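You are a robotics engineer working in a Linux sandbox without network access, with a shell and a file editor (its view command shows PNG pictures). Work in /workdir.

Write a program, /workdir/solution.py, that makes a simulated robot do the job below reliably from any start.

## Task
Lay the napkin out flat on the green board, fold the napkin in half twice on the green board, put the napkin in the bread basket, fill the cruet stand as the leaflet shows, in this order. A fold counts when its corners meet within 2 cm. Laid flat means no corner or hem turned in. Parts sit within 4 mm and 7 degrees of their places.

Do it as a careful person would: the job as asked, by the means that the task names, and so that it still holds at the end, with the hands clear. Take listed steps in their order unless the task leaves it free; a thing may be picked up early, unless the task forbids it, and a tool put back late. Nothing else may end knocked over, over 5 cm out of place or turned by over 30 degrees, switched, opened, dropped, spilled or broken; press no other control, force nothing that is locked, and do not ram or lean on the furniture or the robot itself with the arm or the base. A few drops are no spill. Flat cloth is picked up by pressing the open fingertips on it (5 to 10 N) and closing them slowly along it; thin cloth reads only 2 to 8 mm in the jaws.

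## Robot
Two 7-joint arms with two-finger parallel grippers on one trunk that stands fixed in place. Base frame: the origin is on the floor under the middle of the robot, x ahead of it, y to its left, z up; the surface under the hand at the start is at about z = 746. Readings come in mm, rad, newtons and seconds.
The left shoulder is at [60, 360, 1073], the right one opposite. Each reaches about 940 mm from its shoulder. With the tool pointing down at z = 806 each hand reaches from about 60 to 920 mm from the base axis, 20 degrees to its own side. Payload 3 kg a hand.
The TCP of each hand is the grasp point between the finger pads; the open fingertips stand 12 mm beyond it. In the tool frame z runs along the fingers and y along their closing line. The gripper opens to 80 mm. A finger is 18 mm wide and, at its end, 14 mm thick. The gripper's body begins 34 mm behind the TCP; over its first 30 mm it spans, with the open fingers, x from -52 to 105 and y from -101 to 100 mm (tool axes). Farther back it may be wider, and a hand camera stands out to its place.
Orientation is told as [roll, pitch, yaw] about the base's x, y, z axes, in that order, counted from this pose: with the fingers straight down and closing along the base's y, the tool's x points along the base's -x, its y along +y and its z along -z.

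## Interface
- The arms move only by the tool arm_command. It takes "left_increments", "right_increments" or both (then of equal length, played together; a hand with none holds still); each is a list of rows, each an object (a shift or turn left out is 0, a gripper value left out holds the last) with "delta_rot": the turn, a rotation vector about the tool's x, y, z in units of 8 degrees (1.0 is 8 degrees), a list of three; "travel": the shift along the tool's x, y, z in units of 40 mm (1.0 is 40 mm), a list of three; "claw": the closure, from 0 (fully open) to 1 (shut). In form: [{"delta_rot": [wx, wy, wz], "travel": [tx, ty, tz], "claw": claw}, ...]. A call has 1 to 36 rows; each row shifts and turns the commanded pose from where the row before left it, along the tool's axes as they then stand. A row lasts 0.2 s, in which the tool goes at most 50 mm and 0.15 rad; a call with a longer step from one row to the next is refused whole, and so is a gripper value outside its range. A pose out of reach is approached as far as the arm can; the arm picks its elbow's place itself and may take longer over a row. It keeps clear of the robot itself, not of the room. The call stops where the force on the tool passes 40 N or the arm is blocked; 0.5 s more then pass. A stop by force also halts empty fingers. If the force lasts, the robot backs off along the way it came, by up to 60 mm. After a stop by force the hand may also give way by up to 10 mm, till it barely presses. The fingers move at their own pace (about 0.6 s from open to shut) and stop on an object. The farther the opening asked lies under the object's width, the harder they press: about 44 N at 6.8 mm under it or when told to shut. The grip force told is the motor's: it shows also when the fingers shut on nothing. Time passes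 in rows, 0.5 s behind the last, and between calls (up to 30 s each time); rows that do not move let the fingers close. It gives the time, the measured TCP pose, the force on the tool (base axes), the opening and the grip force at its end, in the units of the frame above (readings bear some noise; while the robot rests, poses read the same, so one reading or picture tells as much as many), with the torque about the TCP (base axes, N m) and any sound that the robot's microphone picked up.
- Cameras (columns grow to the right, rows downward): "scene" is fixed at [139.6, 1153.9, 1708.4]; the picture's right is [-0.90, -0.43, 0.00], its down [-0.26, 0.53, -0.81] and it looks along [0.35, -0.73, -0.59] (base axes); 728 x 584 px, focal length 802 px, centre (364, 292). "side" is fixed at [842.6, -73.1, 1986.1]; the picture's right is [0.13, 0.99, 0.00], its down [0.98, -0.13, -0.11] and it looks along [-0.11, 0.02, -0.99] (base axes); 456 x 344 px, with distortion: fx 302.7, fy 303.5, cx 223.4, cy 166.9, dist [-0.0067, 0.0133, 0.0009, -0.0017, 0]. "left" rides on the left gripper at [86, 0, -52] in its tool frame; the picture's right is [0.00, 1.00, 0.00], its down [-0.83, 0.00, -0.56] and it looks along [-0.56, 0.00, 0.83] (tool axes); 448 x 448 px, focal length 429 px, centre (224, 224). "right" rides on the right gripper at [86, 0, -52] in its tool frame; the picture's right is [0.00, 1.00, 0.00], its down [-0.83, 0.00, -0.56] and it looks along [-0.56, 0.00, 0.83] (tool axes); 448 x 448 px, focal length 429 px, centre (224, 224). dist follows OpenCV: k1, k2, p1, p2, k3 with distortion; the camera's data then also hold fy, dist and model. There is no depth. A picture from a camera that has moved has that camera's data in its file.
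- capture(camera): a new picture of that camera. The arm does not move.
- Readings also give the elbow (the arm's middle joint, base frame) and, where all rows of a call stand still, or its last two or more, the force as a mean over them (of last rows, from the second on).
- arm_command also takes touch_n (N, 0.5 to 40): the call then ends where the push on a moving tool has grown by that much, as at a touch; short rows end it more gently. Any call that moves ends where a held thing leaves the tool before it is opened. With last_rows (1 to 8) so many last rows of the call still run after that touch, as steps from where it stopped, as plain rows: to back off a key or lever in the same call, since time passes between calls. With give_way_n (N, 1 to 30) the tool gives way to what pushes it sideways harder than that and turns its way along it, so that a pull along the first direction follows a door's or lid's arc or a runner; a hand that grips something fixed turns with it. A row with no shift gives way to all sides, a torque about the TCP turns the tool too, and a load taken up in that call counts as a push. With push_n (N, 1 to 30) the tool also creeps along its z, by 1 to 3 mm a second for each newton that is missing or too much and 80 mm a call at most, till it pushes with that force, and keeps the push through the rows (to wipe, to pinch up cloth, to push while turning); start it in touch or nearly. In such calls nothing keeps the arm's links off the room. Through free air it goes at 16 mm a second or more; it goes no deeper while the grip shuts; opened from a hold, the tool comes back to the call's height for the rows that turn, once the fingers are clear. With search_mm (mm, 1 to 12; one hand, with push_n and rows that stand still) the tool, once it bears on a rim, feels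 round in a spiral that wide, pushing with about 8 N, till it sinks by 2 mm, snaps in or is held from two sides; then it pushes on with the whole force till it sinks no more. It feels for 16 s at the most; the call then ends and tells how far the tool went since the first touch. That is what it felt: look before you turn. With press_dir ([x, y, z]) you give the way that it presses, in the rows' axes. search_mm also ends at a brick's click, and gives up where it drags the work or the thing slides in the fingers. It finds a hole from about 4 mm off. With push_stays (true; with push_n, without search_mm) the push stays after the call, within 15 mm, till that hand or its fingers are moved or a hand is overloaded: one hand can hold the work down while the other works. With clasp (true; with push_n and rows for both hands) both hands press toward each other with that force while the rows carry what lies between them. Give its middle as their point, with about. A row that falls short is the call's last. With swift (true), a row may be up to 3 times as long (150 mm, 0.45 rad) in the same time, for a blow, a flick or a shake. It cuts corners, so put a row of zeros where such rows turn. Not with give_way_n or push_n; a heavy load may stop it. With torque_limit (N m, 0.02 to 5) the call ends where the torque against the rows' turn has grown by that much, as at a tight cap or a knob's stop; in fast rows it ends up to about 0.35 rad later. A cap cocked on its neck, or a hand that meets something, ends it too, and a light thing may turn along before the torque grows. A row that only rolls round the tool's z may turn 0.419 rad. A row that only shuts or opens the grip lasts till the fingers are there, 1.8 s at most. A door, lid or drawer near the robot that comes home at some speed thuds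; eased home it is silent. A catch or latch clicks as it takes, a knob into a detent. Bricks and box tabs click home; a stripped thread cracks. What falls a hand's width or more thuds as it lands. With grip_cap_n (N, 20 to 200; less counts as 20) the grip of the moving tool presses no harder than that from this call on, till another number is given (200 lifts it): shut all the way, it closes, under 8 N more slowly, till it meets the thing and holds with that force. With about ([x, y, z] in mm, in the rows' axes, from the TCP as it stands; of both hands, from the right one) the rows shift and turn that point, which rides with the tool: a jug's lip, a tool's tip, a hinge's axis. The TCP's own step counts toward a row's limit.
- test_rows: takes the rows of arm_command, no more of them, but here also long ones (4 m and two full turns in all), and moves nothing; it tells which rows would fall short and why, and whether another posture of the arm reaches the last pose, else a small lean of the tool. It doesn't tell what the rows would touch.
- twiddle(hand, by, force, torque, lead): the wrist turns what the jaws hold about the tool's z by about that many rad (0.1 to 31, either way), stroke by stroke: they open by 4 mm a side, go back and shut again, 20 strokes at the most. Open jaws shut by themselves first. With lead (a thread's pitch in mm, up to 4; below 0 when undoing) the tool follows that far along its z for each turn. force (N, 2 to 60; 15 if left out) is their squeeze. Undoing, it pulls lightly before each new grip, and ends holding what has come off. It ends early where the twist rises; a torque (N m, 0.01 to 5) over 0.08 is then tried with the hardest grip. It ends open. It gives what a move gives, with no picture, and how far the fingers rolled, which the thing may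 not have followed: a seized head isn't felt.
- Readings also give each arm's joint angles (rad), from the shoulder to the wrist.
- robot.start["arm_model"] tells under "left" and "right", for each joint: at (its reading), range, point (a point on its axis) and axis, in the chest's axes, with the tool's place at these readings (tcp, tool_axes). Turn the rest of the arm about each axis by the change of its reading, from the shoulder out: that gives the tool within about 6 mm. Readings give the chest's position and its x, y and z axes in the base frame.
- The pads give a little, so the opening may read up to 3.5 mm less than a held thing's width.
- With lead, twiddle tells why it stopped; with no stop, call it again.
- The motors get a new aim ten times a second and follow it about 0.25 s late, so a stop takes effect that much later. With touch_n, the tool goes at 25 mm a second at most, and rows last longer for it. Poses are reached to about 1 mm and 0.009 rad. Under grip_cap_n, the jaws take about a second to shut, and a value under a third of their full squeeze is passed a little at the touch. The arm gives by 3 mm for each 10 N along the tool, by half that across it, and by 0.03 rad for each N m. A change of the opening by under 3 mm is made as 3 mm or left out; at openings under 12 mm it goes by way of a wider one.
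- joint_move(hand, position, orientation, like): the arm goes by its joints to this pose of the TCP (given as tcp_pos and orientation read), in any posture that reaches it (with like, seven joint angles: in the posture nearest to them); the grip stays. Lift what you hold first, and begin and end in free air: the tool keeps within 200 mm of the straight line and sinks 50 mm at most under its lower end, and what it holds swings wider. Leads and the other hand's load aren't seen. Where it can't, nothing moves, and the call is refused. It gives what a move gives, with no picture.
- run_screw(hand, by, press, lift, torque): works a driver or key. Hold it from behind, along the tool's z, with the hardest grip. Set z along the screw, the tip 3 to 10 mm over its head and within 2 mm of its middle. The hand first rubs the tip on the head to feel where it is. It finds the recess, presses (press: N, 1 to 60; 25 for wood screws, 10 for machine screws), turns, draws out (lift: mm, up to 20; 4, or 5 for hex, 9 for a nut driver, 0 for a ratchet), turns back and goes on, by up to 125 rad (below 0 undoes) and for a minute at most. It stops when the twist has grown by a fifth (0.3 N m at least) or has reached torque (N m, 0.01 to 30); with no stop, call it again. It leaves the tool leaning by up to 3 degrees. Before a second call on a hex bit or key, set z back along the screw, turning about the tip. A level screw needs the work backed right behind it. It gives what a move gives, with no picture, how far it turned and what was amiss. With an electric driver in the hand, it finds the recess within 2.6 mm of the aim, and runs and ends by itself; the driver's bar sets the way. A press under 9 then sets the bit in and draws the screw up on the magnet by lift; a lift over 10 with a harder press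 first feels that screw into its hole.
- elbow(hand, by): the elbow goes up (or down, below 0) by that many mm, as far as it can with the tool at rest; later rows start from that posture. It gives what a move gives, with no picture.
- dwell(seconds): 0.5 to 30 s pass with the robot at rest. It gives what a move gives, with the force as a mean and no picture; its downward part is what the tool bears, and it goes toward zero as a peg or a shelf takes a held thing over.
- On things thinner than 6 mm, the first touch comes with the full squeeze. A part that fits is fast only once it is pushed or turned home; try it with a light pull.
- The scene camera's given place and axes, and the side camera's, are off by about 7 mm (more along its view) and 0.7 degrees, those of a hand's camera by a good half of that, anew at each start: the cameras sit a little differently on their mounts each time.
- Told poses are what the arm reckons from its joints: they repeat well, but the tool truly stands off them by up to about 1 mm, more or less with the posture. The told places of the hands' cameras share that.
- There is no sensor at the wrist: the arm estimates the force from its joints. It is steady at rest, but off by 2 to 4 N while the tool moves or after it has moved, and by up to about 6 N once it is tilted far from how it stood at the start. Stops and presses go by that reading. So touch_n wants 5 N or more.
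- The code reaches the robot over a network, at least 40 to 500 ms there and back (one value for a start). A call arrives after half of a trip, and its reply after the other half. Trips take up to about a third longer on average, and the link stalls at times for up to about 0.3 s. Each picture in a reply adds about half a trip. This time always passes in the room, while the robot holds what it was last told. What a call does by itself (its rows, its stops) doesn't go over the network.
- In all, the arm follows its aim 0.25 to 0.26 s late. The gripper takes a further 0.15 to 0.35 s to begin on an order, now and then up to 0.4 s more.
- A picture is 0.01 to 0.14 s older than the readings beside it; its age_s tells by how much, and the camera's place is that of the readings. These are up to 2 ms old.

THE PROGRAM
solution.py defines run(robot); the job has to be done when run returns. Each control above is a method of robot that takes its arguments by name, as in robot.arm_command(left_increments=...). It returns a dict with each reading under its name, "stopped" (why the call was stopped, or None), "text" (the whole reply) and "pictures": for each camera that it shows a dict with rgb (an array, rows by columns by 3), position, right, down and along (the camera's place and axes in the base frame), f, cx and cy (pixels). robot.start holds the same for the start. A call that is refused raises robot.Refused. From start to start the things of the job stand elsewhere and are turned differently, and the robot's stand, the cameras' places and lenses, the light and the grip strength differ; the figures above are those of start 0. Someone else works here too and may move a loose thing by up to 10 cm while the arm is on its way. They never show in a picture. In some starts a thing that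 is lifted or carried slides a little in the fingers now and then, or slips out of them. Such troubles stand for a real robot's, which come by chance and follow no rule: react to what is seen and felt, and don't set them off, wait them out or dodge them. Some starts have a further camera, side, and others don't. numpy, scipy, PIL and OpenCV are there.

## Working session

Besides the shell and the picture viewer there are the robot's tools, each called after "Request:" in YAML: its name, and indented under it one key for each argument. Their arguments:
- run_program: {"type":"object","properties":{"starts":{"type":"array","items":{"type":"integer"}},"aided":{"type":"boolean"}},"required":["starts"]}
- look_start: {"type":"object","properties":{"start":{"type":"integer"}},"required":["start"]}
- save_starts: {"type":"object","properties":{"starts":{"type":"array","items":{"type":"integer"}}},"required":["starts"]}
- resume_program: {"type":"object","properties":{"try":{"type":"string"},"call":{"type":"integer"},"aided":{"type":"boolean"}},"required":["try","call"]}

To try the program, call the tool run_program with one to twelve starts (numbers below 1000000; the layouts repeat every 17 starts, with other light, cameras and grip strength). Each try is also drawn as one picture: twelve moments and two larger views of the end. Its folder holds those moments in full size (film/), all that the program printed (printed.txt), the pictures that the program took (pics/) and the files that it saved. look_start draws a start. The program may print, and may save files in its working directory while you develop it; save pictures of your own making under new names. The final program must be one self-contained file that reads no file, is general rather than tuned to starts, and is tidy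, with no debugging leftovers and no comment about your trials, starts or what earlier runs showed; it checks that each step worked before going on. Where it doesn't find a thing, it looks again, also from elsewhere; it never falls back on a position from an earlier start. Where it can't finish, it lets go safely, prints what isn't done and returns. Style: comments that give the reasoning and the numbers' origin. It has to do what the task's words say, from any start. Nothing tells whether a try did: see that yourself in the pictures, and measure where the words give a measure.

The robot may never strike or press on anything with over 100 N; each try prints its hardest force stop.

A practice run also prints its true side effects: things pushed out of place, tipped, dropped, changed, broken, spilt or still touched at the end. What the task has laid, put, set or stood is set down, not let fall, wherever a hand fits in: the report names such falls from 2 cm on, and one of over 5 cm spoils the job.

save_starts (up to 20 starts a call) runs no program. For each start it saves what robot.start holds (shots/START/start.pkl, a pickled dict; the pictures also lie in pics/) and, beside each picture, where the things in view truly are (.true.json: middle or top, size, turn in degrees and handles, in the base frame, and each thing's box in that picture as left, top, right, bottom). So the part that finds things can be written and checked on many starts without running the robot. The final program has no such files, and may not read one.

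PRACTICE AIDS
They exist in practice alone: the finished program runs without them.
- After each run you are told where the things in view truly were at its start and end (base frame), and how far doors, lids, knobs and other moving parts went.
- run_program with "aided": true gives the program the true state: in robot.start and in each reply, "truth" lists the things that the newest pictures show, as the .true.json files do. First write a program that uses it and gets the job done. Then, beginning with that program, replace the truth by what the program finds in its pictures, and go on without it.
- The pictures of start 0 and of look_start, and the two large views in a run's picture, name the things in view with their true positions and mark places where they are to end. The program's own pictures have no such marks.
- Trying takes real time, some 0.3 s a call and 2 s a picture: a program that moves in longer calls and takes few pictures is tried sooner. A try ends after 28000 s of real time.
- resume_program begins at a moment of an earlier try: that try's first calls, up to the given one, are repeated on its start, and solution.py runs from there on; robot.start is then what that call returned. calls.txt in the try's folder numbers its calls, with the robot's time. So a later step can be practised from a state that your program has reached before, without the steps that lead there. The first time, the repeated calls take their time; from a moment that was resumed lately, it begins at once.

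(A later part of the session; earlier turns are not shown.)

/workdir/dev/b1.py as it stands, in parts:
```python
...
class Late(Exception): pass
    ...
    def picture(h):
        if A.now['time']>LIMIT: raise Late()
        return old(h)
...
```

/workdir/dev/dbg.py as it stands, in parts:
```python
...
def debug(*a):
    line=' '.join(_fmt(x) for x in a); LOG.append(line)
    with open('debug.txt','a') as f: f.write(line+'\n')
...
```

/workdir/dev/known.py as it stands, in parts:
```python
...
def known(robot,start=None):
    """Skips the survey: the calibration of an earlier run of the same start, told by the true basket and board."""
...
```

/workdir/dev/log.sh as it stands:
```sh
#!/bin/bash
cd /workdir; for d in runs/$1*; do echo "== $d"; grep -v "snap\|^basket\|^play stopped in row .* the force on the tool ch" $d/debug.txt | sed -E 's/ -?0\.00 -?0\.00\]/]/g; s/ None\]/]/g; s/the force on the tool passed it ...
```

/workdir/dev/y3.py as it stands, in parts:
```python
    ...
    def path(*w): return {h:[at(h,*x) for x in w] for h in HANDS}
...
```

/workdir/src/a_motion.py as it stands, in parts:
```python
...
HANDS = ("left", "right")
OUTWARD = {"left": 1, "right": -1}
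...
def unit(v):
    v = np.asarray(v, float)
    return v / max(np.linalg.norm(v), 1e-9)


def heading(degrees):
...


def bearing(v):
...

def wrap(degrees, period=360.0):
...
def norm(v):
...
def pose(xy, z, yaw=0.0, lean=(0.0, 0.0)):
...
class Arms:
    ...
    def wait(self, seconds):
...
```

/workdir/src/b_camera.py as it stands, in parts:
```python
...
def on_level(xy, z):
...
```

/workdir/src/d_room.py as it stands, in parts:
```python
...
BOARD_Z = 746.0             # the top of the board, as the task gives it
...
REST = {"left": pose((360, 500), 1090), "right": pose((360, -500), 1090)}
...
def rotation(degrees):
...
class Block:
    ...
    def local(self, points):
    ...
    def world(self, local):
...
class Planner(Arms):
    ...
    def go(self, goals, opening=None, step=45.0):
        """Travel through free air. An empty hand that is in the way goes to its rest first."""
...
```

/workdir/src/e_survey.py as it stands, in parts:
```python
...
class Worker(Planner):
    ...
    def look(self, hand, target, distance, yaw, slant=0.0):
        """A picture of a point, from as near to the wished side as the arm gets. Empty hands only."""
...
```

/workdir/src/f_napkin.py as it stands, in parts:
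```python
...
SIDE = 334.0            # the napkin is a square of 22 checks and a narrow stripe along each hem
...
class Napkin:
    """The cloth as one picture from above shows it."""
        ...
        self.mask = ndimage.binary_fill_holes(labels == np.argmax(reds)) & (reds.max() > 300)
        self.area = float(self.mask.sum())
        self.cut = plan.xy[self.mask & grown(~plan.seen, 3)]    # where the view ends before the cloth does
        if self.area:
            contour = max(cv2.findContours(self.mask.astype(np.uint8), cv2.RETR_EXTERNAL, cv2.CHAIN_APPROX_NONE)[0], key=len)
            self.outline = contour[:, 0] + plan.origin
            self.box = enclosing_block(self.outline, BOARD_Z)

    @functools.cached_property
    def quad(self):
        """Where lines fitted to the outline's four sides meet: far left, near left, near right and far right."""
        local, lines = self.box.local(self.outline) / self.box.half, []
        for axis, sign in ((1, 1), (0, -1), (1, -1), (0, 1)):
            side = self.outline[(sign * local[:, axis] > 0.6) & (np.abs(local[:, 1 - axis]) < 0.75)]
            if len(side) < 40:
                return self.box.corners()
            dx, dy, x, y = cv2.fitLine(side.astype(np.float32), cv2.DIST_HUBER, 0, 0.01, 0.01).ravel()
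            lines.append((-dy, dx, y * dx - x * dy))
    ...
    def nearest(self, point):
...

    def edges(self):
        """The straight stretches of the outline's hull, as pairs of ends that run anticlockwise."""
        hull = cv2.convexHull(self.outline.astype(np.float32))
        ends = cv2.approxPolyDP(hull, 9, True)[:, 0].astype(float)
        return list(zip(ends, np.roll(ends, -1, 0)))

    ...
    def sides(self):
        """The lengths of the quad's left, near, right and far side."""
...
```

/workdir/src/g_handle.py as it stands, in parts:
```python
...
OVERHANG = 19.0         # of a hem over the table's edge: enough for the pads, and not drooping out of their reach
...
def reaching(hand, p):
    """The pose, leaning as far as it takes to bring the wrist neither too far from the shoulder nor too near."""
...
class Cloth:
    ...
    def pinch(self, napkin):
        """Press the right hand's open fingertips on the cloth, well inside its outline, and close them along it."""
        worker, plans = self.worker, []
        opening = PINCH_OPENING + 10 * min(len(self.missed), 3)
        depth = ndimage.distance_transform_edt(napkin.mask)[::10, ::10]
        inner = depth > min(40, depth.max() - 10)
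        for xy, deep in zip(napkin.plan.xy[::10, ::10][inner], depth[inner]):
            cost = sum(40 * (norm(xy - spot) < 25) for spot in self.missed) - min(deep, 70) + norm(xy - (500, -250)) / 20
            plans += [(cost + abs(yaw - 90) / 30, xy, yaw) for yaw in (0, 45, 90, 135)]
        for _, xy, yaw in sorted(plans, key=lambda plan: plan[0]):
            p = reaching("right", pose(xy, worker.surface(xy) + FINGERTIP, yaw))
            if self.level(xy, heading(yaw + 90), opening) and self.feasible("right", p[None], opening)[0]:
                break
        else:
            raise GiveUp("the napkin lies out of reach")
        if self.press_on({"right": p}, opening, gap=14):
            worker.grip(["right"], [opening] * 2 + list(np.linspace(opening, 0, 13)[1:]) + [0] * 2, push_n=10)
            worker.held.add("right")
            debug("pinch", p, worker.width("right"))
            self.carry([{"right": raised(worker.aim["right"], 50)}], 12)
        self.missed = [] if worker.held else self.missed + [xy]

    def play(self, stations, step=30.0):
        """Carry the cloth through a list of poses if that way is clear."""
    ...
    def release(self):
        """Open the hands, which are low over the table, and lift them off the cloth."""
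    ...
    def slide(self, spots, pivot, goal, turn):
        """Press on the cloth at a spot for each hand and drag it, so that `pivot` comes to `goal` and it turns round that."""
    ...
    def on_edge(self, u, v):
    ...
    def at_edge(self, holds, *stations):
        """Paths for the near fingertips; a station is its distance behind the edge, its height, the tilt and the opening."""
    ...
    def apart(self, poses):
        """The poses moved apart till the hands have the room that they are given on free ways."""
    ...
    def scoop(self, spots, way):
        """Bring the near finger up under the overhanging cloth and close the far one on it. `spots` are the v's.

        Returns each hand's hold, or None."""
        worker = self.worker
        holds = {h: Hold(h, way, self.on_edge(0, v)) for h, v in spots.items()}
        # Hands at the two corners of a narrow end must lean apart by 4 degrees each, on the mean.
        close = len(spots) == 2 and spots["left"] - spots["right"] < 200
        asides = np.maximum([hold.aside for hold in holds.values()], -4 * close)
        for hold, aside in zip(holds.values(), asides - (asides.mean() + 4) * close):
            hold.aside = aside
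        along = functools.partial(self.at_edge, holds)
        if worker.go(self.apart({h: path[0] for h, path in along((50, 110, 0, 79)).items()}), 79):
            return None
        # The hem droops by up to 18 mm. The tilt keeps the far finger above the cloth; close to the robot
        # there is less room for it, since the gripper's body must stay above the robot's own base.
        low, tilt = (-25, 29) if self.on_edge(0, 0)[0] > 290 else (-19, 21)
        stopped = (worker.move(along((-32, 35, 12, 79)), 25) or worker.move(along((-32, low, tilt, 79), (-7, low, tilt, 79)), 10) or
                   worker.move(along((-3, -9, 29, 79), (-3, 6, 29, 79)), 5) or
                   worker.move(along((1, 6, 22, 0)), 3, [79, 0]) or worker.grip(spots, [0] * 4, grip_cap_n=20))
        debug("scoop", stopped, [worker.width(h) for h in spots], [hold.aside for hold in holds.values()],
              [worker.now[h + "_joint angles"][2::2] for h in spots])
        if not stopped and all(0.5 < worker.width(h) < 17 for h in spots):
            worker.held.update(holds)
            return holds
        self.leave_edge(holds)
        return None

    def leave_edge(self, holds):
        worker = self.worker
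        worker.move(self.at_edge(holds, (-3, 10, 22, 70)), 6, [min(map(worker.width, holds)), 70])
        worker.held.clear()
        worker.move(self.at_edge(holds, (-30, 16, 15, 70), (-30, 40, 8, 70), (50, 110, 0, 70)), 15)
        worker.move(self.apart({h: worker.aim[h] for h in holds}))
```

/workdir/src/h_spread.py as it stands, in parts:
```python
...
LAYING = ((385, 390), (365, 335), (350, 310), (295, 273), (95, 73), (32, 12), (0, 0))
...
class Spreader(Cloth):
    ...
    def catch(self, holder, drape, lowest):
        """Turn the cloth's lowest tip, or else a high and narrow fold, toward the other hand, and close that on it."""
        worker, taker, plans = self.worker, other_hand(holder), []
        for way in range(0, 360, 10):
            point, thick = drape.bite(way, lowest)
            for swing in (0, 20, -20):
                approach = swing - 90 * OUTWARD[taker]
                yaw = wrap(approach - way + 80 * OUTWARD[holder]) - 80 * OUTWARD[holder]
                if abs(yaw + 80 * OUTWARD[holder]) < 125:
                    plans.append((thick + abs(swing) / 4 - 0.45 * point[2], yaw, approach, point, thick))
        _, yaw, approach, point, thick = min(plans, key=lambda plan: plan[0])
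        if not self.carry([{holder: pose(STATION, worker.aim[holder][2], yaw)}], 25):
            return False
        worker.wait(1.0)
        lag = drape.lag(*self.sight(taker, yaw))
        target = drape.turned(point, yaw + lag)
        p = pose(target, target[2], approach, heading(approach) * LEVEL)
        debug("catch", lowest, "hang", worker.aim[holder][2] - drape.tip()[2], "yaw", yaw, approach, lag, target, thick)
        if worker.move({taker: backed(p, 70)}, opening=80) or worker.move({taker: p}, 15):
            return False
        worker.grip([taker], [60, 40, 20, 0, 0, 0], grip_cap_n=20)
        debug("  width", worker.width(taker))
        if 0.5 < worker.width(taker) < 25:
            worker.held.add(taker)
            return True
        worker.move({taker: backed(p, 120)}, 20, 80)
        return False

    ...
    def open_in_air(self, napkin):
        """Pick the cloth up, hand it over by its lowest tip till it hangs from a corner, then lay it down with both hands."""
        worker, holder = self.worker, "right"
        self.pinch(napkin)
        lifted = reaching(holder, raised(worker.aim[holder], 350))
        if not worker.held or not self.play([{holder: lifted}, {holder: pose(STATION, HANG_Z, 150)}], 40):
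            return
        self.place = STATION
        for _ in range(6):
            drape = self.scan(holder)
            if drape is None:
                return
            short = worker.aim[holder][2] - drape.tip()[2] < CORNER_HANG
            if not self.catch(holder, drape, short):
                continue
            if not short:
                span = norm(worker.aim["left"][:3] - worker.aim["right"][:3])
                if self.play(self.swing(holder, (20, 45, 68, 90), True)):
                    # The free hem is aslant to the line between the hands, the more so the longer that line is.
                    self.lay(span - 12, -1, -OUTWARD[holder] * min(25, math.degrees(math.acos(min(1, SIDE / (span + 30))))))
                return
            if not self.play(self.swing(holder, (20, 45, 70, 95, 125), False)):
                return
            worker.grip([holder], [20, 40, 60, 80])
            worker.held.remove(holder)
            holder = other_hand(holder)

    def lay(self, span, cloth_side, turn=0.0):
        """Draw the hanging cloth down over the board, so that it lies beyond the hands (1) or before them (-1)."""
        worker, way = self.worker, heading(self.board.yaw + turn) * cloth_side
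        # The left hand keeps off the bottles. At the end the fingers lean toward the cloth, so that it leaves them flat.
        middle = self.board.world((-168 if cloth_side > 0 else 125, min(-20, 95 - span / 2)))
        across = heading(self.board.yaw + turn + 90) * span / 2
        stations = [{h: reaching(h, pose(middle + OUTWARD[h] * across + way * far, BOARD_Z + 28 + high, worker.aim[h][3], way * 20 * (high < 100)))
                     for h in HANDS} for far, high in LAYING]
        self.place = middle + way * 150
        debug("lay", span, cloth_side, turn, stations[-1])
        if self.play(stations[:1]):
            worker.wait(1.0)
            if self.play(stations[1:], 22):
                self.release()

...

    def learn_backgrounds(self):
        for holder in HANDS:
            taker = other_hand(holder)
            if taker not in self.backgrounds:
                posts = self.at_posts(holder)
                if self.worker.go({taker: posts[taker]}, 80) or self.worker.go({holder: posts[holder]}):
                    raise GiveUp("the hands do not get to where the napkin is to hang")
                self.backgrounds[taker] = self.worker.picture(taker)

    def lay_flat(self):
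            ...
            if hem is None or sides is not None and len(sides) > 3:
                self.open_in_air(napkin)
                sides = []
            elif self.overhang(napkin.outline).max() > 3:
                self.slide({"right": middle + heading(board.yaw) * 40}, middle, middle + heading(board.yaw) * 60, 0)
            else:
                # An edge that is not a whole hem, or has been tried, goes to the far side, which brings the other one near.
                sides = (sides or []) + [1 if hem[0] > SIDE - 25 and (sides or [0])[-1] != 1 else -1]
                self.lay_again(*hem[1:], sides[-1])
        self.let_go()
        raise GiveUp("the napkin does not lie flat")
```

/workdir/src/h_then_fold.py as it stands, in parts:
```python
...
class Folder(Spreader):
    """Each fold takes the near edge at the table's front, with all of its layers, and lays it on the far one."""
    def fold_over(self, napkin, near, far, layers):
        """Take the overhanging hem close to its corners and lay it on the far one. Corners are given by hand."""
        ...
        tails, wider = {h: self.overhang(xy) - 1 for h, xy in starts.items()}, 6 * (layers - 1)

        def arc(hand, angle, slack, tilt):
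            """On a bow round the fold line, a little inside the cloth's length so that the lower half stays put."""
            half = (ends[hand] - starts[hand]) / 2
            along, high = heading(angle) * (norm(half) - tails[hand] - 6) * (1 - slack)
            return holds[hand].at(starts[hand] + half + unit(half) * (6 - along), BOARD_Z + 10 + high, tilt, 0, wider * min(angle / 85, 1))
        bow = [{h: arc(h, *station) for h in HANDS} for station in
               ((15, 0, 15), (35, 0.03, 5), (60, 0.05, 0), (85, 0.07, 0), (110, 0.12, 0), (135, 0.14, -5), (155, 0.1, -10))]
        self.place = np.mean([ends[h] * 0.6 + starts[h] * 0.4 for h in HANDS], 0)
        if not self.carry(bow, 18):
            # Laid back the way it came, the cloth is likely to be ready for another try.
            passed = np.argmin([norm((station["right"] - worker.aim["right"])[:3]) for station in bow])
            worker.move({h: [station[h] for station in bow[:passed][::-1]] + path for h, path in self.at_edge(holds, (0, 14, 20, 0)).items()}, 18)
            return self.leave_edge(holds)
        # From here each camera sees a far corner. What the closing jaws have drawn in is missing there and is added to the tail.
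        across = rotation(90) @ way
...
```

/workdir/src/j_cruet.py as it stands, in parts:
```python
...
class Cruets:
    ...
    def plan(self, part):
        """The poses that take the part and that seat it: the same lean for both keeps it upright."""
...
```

```bash
cd /workdir; python3 - <<'EOF'
s=open('src/f_napkin.py').read()
a=s.index('    def edges(self):'); b=s.index('    @functools.cached_property\n    def quad')
s=s[:a]+'''    def inside(self, point, margin):
        """The nearest place that has cloth all round it for that far, or for as far as there is any."""
        depth = ndimage.distance_transform_edt(self.mask)
        places = self.plan.xy[depth >= min(margin, depth.max())]
        return places[np.argmin(np.linalg.norm(places - point, axis=1))]

    def edge(self, facing):
        """The left and the right end of what lies within 15 mm of a ruler that is pushed against the cloth along a bearing."""
        ahead, aside = (self.outline @ rotation(facing)).T
        touching = aside[ahead < ahead.min() + 15]
        return np.array([[ahead.min(), touching.max()], [ahead.min(), touching.min()]]) @ rotation(facing).T

'''+s[b:]
open('src/f_napkin.py','w').write(s)

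s=open('src/h_spread.py').read()
a=s.index('    def lay(self'); b=s.index('    def learn_backgrounds')
s=s[:a]+'''    def lay(self, span, cloth_side):
        """Draw the hanging cloth down over the board, so that it lies beyond the hands (1) or before them (-1)."""
        worker, way = self.worker, heading(self.board.yaw) * cloth_side
        # The left hand keeps off the bottles. At the end the fingers lean toward the cloth, so that it leaves them flat.
        ends = {h: self.board.world((-168 if cloth_side > 0 else 122, min(-20, 92 - span / 2) + OUTWARD[h] * span / 2)) for h in HANDS}
        stations = [{h: reaching(h, pose(ends[h] + way * far, BOARD_Z + 28 + high, worker.aim[h][3], way * 20 * (high < 100)))
                     for h in HANDS} for far, high in LAYING]
        self.place = (ends["left"] + ends["right"]) / 2 + way * 150
        debug("lay", span, cloth_side, stations[-1])
        if self.play(stations[:1]):
            worker.wait(0.7)
            if self.play(stations[1:], 22):
                self.release()

    def slide_hem(self, napkin, hem, turn, goal):
        """Bring a hem's middle to a goal and turn it, with the hands on the cloth behind it."""
        spots = {h: napkin.inside(hem + rotation(self.board.yaw - turn) @ (95, 115 * OUTWARD[h]), 28) for h in HANDS}
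        spots["left"] -= heading(self.board.yaw + 90) * max(0.0, self.board.local(spots["left"])[1] - 88)
        return self.slide(spots, hem, goal, turn)

    def free_hem(self, napkin):
        """The longest straight edge that faces the robot, as its length and two points near its ends; or None."""
        edges = {turn: napkin.edge(self.board.yaw + turn) for turn in range(-60, 61, 2)}
        left, right = edges[max(edges, key=lambda turn: norm(edges[turn][0] - edges[turn][1]) - 1.2 * abs(turn))]
        inset = unit(right - left) * 32
        spots = napkin.nearest(left + inset), napkin.nearest(right - inset)
        return (norm(right - left), *spots) if norm(spots[0] - spots[1]) > 175 else None

    def lay_again(self, napkin, left, right, cloth_side):
        """Take the near edge at two points, let the cloth hang from it and lay it down anew."""
        span, turn = norm(left - right), wrap(self.board.yaw + 90 - bearing(left - right))
        v = min(90 - span / 2, max(-self.board.centre[1], -90))
        if not self.slide_hem(napkin, (left + right) / 2, turn, self.on_edge(-OVERHANG, v)):
            return False
        if holds := self.scoop({h: v + OUTWARD[h] * span / 2 for h in HANDS}, heading(self.board.yaw)):
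            lift = self.at_edge(holds, (10, 50, 20, 0), (70, 180, 15, 0))
            if self.carry([{h: lift[h][i] for h in HANDS} for i in range(2)], 20):
                self.lay(span - 3, cloth_side)
        return True

'''+s[b:]
s=s.replace('''                    # The free hem is aslant to the line between the hands, the more so the longer that line is.
                    self.lay(span - 12, -1, -OUTWARD[holder] * min(25, math.degrees(math.acos(min(1, SIDE / (span + 30))))))
''','''                    self.lay(span - 12, -1)
''')
s=s.replace('''plans.append((thick + abs(swing) / 4 - 0.45 * point[2], yaw, approach, point, thick))''','''plans.append((thick + abs(swing) / 4 - 1.8 * point[2] * (not lowest), yaw, approach, point, thick))''')
s=s.replace('''                self.lay_again(*hem[1:], sides[-1])
''','''                if not self.lay_again(napkin, *hem[1:], sides[-1]):
                    sides += [0] * 3
''')
open('src/h_spread.py','w').write(s)

s=open('src/g_handle.py').read()
s=s.replace('''        if worker.go(self.apart({h: path[0] for h, path in along((50, 110, 0, 79)).items()}), 79):
            return None
''','''        # Close to the robot an upright tool is in line with the forearm, where the wrist may flip; so it comes in tilted.
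        if worker.go(self.apart({h: path[0] for h, path in along((70, 110, 22, 79)).items()}), 79):
            return None
''').replace('along((-32, 35, 12, 79))','along((-32, 35, 22, 79))').replace('''(-30, 16, 15, 70), (-30, 40, 8, 70), (50, 110, 0, 70))''','''(-30, 16, 22, 70), (-30, 40, 22, 70), (70, 110, 22, 70))''')
s=s.replace('[worker.now[h + "_joint angles"][2::2] for h in spots]','[worker.now[h + "_joint angles"][2:6] for h in spots]')
s=s.replace('''            plans += [(cost + abs(yaw - 90) / 30, xy, yaw) for yaw in (0, 45, 90, 135)]''','''            plans += [(cost + abs(wrap(yaw - 90 - 90 * len(self.missed), 180)) / 30, xy, yaw) for yaw in (0, 45, 90, 135)]''')
open('src/g_handle.py','w').write(s)
s=open('src/h_then_fold.py').read()
s=s.replace('((15, 0, 15), (35, 0.03, 5), (60, 0.05, 0), (85, 0.07, 0),','((15, 0, 22), (35, 0.03, 20), (60, 0.05, 14), (85, 0.07, 6),')
open('src/h_then_fold.py','w').write(s)
EOF
cat > dev/k2.py <<'EOF'
def run(robot):
    robot,A=known(robot); C=Folder(A); real=A.width; A.width=lambda h:max(2.0,real(h)); B=A.board; e=A.table_edge
    A.go({'left':REST['left']}); N=Napkin(A.picture('right'),B)
    old=C.carry
    def carry(st,step):
        for s in st:
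            r=old([s],step); debug('    j',[A.now[h+'_joint angles'][4:6] for h in s],r)
            if not r: return r
        return r
    C.carry=carry
    for v,half,layers in ((np.clip(-B.centre[1],-95,25),84,2),(-37,167,1)):
        debug('FOLD',layers,v,A.now['time'])
        C.fold_over(N,{h:B.world((e-19,v+OUTWARD[h]*half)) for h in HANDS},{h:B.world((e+315,v+OUTWARD[h]*half)) for h in HANDS},layers)
        A.go({'left':REST['left']}); A.look('right',on_level(B.world((-150,-40)),BOARD_Z),550,180)
    debug('SERVE'); holds=C.scoop({'right':-60},heading(B.yaw))
EOF
dev/exp.sh dev/arm0.py dev/known.py dev/k2.py
```

```text
(no output)
```

Request:
run_program:
  starts: [55,60,61,59]
  aided: true

```text
start 55: the program ran to its end; ended at 84 s after 41 calls; force stops 0; side effects: none; picture: runs/097_start55/film.png
truly, at the start (base frame, mm): napkin middle [497.0, -403.0, 755.0], its own corners [[542.0, -359.0, 741.0], [592.0, -427.0, 747.0], [527.0, -515.0, 741.0], [419.0, -317.0, 741.0]], 31% lying open; green board top [545.0, -60.0, 746.0], turned 90.0 degrees; bread basket top [844.0, -408.0, 745.0], turned -91.0 degrees; cruet stand middle [630.0, 273.0, 796.0], turned -90.0 degrees; oil cruet middle [438.0, 336.0, 810.0], turned 83.0 degrees; chilli oil bottle middle [513.0, 284.0, 789.0], turned -121.0 degrees; vinegar cruet middle [620.0, 450.0, 810.0], turned -85.0 degrees; salt shaker middle [517.0, 190.0, 773.0], turned -171.0 degrees; toothpick holder middle [549.0, 451.0, 771.0], turned -160.0 degrees; pepper shaker middle [424.0, 243.0, 773.0], turned 43.0 degrees; cruet stand leaflet middle [865.0, 140.0, 873.0], turned -87.0 degrees
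truly, at the end (base frame, mm): napkin middle [497.0, -403.0, 755.0], its own corners [[542.0, -359.0, 741.0], [592.0, -427.0, 747.0], [527.0, -515.0, 741.0], [419.0, -317.0, 741.0]], 31% lying open; green board top [545.0, -60.0, 746.0], turned 90.0 degrees; bread basket top [844.0, -408.0, 745.0], turned -91.0 degrees; cruet stand middle [630.0, 273.0, 796.0], turned -90.0 degrees; oil cruet middle [438.0, 336.0, 810.0], turned 83.0 degrees; chilli oil bottle middle [513.0, 284.0, 789.0], turned -121.0 degrees; vinegar cruet middle [620.0, 450.0, 810.0], turned -85.0 degrees; salt shaker middle [517.0, 190.0, 773.0], turned -171.0 degrees; pepper shaker middle [424.0, 243.0, 773.0], turned 43.0 degrees

start 60: the program ran to its end; ended at 103 s after 55 calls; force stops 0; side effects: none; picture: runs/097_start60/film.png
truly, at the start (base frame, mm): napkin middle [486.0, -296.0, 758.0], its own corners [[546.0, -254.0, 741.0], [580.0, -345.0, 742.0], [464.0, -397.0, 741.0], [376.0, -181.0, 741.0]], 32% lying open; green board top [545.0, 40.0, 746.0], turned 90.0 degrees; bread basket top [761.0, -322.0, 745.0], turned -93.0 degrees; cruet stand middle [610.0, 370.0, 796.0], turned 86.0 degrees; oil cruet middle [571.0, 596.0, 810.0], turned 175.0 degrees; chilli oil bottle middle [484.0, 508.0, 789.0], turned -106.0 degrees; vinegar cruet middle [476.0, 271.0, 810.0], turned 38.0 degrees; salt shaker middle [479.0, 349.0, 773.0], turned -103.0 degrees; toothpick holder middle [569.0, 509.0, 771.0], turned -124.0 degrees; pepper shaker middle [406.0, 369.0, 773.0], turned 33.0 degrees; bread basket middle [761.0, -322.0, 760.0], turned -93.0 degrees; cruet stand leaflet middle [884.0, 258.0, 873.0], turned -91.0 degrees
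truly, at the end (base frame, mm): napkin middle [486.0, -296.0, 758.0], its own corners [[546.0, -254.0, 741.0], [580.0, -345.0, 742.0], [464.0, -397.0, 741.0], [376.0, -181.0, 741.0]], 32% lying open; green board top [545.0, 40.0, 746.0], turned 90.0 degrees; bread basket top [761.0, -322.0, 745.0], turned -93.0 degrees; cruet stand middle [610.0, 370.0, 796.0], turned 86.0 degrees; oil cruet middle [571.0, 596.0, 810.0], turned 175.0 degrees; chilli oil bottle middle [484.0, 508.0, 789.0], turned -106.0 degrees; vinegar cruet middle [476.0, 271.0, 810.0], turned 38.0 degrees; salt shaker middle [479.0, 349.0, 773.0], turned -103.0 degrees; toothpick holder middle [569.0, 509.0, 771.0], turned -124.0 degrees; pepper shaker middle [406.0, 369.0, 773.0], turned 33.0 degrees

start 61: the program ran to its end; ended at 86 s after 41 calls; force stops 0; side effects: none; picture: runs/097_start61/film.png
truly, at the start (base frame, mm): napkin middle [404.0, -350.0, 756.0], its own corners [[445.0, -323.0, 741.0], [507.0, -377.0, 742.0], [435.0, -461.0, 741.0], [297.0, -278.0, 741.0]], 28% lying open; green board top [495.0, -10.0, 746.0], turned 90.0 degrees; bread basket top [742.0, -357.0, 745.0], turned -70.0 degrees; cruet stand middle [601.0, 306.0, 796.0], turned 109.0 degrees; oil cruet middle [494.0, 487.0, 810.0], turned 157.0 degrees; chilli oil bottle middle [312.0, 235.0, 789.0], turned -155.0 degrees; vinegar cruet middle [318.0, 295.0, 810.0], turned -21.0 degrees; salt shaker middle [368.0, 222.0, 773.0], turned 136.0 degrees; toothpick holder middle [398.0, 298.0, 771.0], turned -5.0 degrees; pepper shaker middle [375.0, 361.0, 773.0], turned -111.0 degrees; bread basket middle [742.0, -357.0, 760.0], turned -70.0 degrees; cruet stand leaflet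 middle [807.0, 253.0, 873.0], turned -87.0 degrees
truly, at the end (base frame, mm): napkin middle [404.0, -350.0, 756.0], its own corners [[445.0, -323.0, 741.0], [507.0, -377.0, 742.0], [435.0, -461.0, 741.0], [297.0, -278.0, 741.0]], 28% lying open; green board top [495.0, -10.0, 746.0], turned 90.0 degrees; bread basket top [742.0, -357.0, 745.0], turned -70.0 degrees; cruet stand middle [601.0, 306.0, 796.0], turned 109.0 degrees; oil cruet middle [494.0, 487.0, 810.0], turned 157.0 degrees; chilli oil bottle middle [312.0, 235.0, 789.0], turned -155.0 degrees; vinegar cruet middle [318.0, 295.0, 810.0], turned -21.0 degrees; salt shaker middle [368.0, 222.0, 773.0], turned 136.0 degrees; toothpick holder middle [398.0, 298.0, 771.0], turned -5.0 degrees; pepper shaker middle [375.0, 361.0, 773.0], turned -111.0 degrees

start 59: the program ran to its end; ended at 117 s after 58 calls; force stops 0; side effects: none; picture: runs/097_start59/film.png
truly, at the start (base frame, mm): napkin middle [607.0, -441.0, 756.0], its own corners [[656.0, -416.0, 741.0], [699.0, -469.0, 749.0], [631.0, -557.0, 741.0], [491.0, -367.0, 743.0]], 32% lying open; green board top [695.0, -60.0, 746.0], turned 90.0 degrees; bread basket top [929.0, -409.0, 745.0], turned -94.0 degrees; cruet stand middle [802.0, 292.0, 796.0], turned -20.0 degrees; oil cruet middle [637.0, 192.0, 810.0], turned 117.0 degrees; chilli oil bottle middle [563.0, 221.0, 789.0], turned 70.0 degrees; vinegar cruet middle [582.0, 325.0, 810.0], turned -96.0 degrees; salt shaker middle [635.0, 257.0, 773.0], turned -62.0 degrees; toothpick holder middle [822.0, 442.0, 771.0], turned -64.0 degrees; pepper shaker middle [703.0, 166.0, 773.0], turned -72.0 degrees
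truly, at the end (base frame, mm): napkin middle [607.0, -441.0, 756.0], its own corners [[656.0, -416.0, 741.0], [699.0, -469.0, 749.0], [631.0, -557.0, 741.0], [491.0, -367.0, 743.0]], 32% lying open; green board top [695.0, -60.0, 746.0], turned 90.0 degrees; bread basket top [929.0, -409.0, 745.0], turned -94.0 degrees; cruet stand middle [802.0, 292.0, 796.0], turned -20.0 degrees; oil cruet middle [637.0, 192.0, 810.0], turned 117.0 degrees; chilli oil bottle middle [563.0, 221.0, 789.0], turned 70.0 degrees; vinegar cruet middle [582.0, 325.0, 810.0], turned -96.0 degrees; salt shaker middle [635.0, 257.0, 773.0], turned -62.0 degrees; toothpick holder middle [822.0, 442.0, 771.0], turned -64.0 degrees; pepper shaker middle [703.0, 166.0, 773.0], turned -72.0 degrees
```

```bash
cd /workdir; dev/log.sh 097 200 | grep -v "true\|^moved" | awk '/^    j/{sub(/^    j/,"");s=s $0;next}{if(s)print "  j"s;s="";print}' | sed 's/ True//g'
```

```text
== runs/097_start55
FOLD 2 25.0 2.50
scoop None [2.00 2.00] [-5.5 -2.52] [[0.48 2.55 -1.95 0.43] [0.75 2.71 -2.09 0.53]]
  j [[-1.79 0.31] [-1.94 0.34]] [[-1.51 0.18] [-1.61 0.14]] [[-0.56 0.13] [-0.17 0.09]] [[-0.07 0.30] [0.21 0.33]] [[-0.14 0.47] [0.18 0.48]] [[-0.19 0.58] [0.14 0.59]] [[-0.20 0.69] [0.13 0.69]] [[-0.25 0.64] [0.10 0.64]]
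FOLD 1 -37 48
  !! 29 row 5 (right hand): the arm was blocked (arm near the robot's body) [] sw [10 -4]
scoop stopped in row 5 (right hand): the arm was blocked (arm near the robot's body); the commanded pose is now the measured one [79 80] [0.00 20.0] [[0.79 2.59 -1.40 0.43] [0.79 2.91 -1.23 0.45]]
SERVE
scoop None [2.00] [2.75] [[0.63 2.72 -1.93 0.52]]
== runs/097_start59
FOLD 2 25.0 3.9
scoop None [2.00 2.00] [-4.0 -4.0] [[-0.16 2.25 -1.70 0.08] [-0.81 2.56 -0.77 -0.41]]
  j [[-1.40 0.08] [-0.88 -0.28]] [[-0.99 0.12] [-0.87 -0.03]] [[-0.48 0.29] [-0.27 0.20]] [[-0.27 0.53] [-0.09 0.48]] [[-0.25 0.73] [-0.11 0.68]] [[-0.24 0.90] [-0.13 0.84]] [[-0.23 1.07] [-0.13 1.00]] [[-0.25 0.99] [-0.15 0.98]]
FOLD 1 -37 52
scoop None [2.00 2.00] [0.00 0.00] [[0.32 2.28 -1.62 0.37] [0.52 2.51 -2.20 0.32]]
  j [[-1.42 0.36] [-1.97 0.20]] [[-1.13 0.38] [-1.43 0.13]] [[-0.74 0.51] [-0.60 0.28]] [[-0.55 0.73] [-0.46 0.57]] [[-0.51 0.92] [-0.48 0.78]] [[-0.48 1.07] [-0.49 0.94]] [[-0.45 1.25] [-0.48 1.09]] [[-0.45 1.35] [-0.51 1.10]]
SERVE
scoop None [2.00] [0.00] [[0.22 2.40 -1.92 0.26]]
== runs/097_start60
FOLD 2 -39 1.80
scoop None [2.00 2.00] [-4.0 -4.0] [[0.46 2.61 -2.00 0.41] [0.27 2.61 -2.05 0.34]]
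  j [[-1.84 0.29] [-1.88 0.24]] [[-1.52 0.15] [-1.56 0.13]] [[-0.35 0.11] [-0.34 0.10]] [[0.15 0.32] [0.21 0.33]] [[0.12 0.47] [0.23 0.49]] [[0.07 0.58] [0.24 0.59]] [[0.05 0.68] [0.23 0.70]] [[0.03 0.57] [0.24 0.59]]
FOLD 1 -37 46
scoop None [2.00 2.00] [5.8 4.9] [[0.84 2.74 -1.86 0.65] [0.18 2.71 -1.86 0.39]]
  j [[-1.63 0.47] [-1.62 0.33]] [[-1.13 0.27] [-1.22 0.29]] [[-0.44 0.33] [-0.61 0.36]] [[-0.26 0.54] [-0.25 0.52]] [[-0.32 0.66] [-0.13 0.64]] [[-0.39 0.78] [-0.07 0.72]] [[-0.40 0.87] [-0.03 0.81]] [[-0.46 0.84] [-0.02 0.72]]
SERVE
scoop None [2.00] [0.00] [[0.38 2.52 -1.69 0.44]]
== runs/097_start61
FOLD 2 10.0 1.90
scoop None [2.00 2.00] [-4.7 -3.3] [[0.92 2.72 -2.03 0.67] [0.46 2.69 -1.97 0.44]]
  j [[-1.87 0.45] [-1.81 0.30]] [[-1.60 0.17] [-1.50 0.16]] [[-0.25 0.07] [-0.44 0.11]] [[0.28 0.28] [0.19 0.30]] [[0.33 0.43] [0.31 0.45]] [[0.34 0.52] [0.39 0.55]] [[0.21 0.60] [0.41 0.65]] [[0.15 0.48] [0.47 0.59]]
FOLD 1 -37 46
  !! 29  [right(row 6: the arm would meet the robot's body; short by 4.0 mm] sw [-34 7]
scoop the left hand fell short by 20 mm [79 80] [1.30 20.0] [[2.21 2.84 -0.63 -0.29] [0.38 2.82 -1.48 0.62]]
SERVE
scoop None [2.00] [0.00] [[0.44 2.69 -1.83 0.46]]
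```

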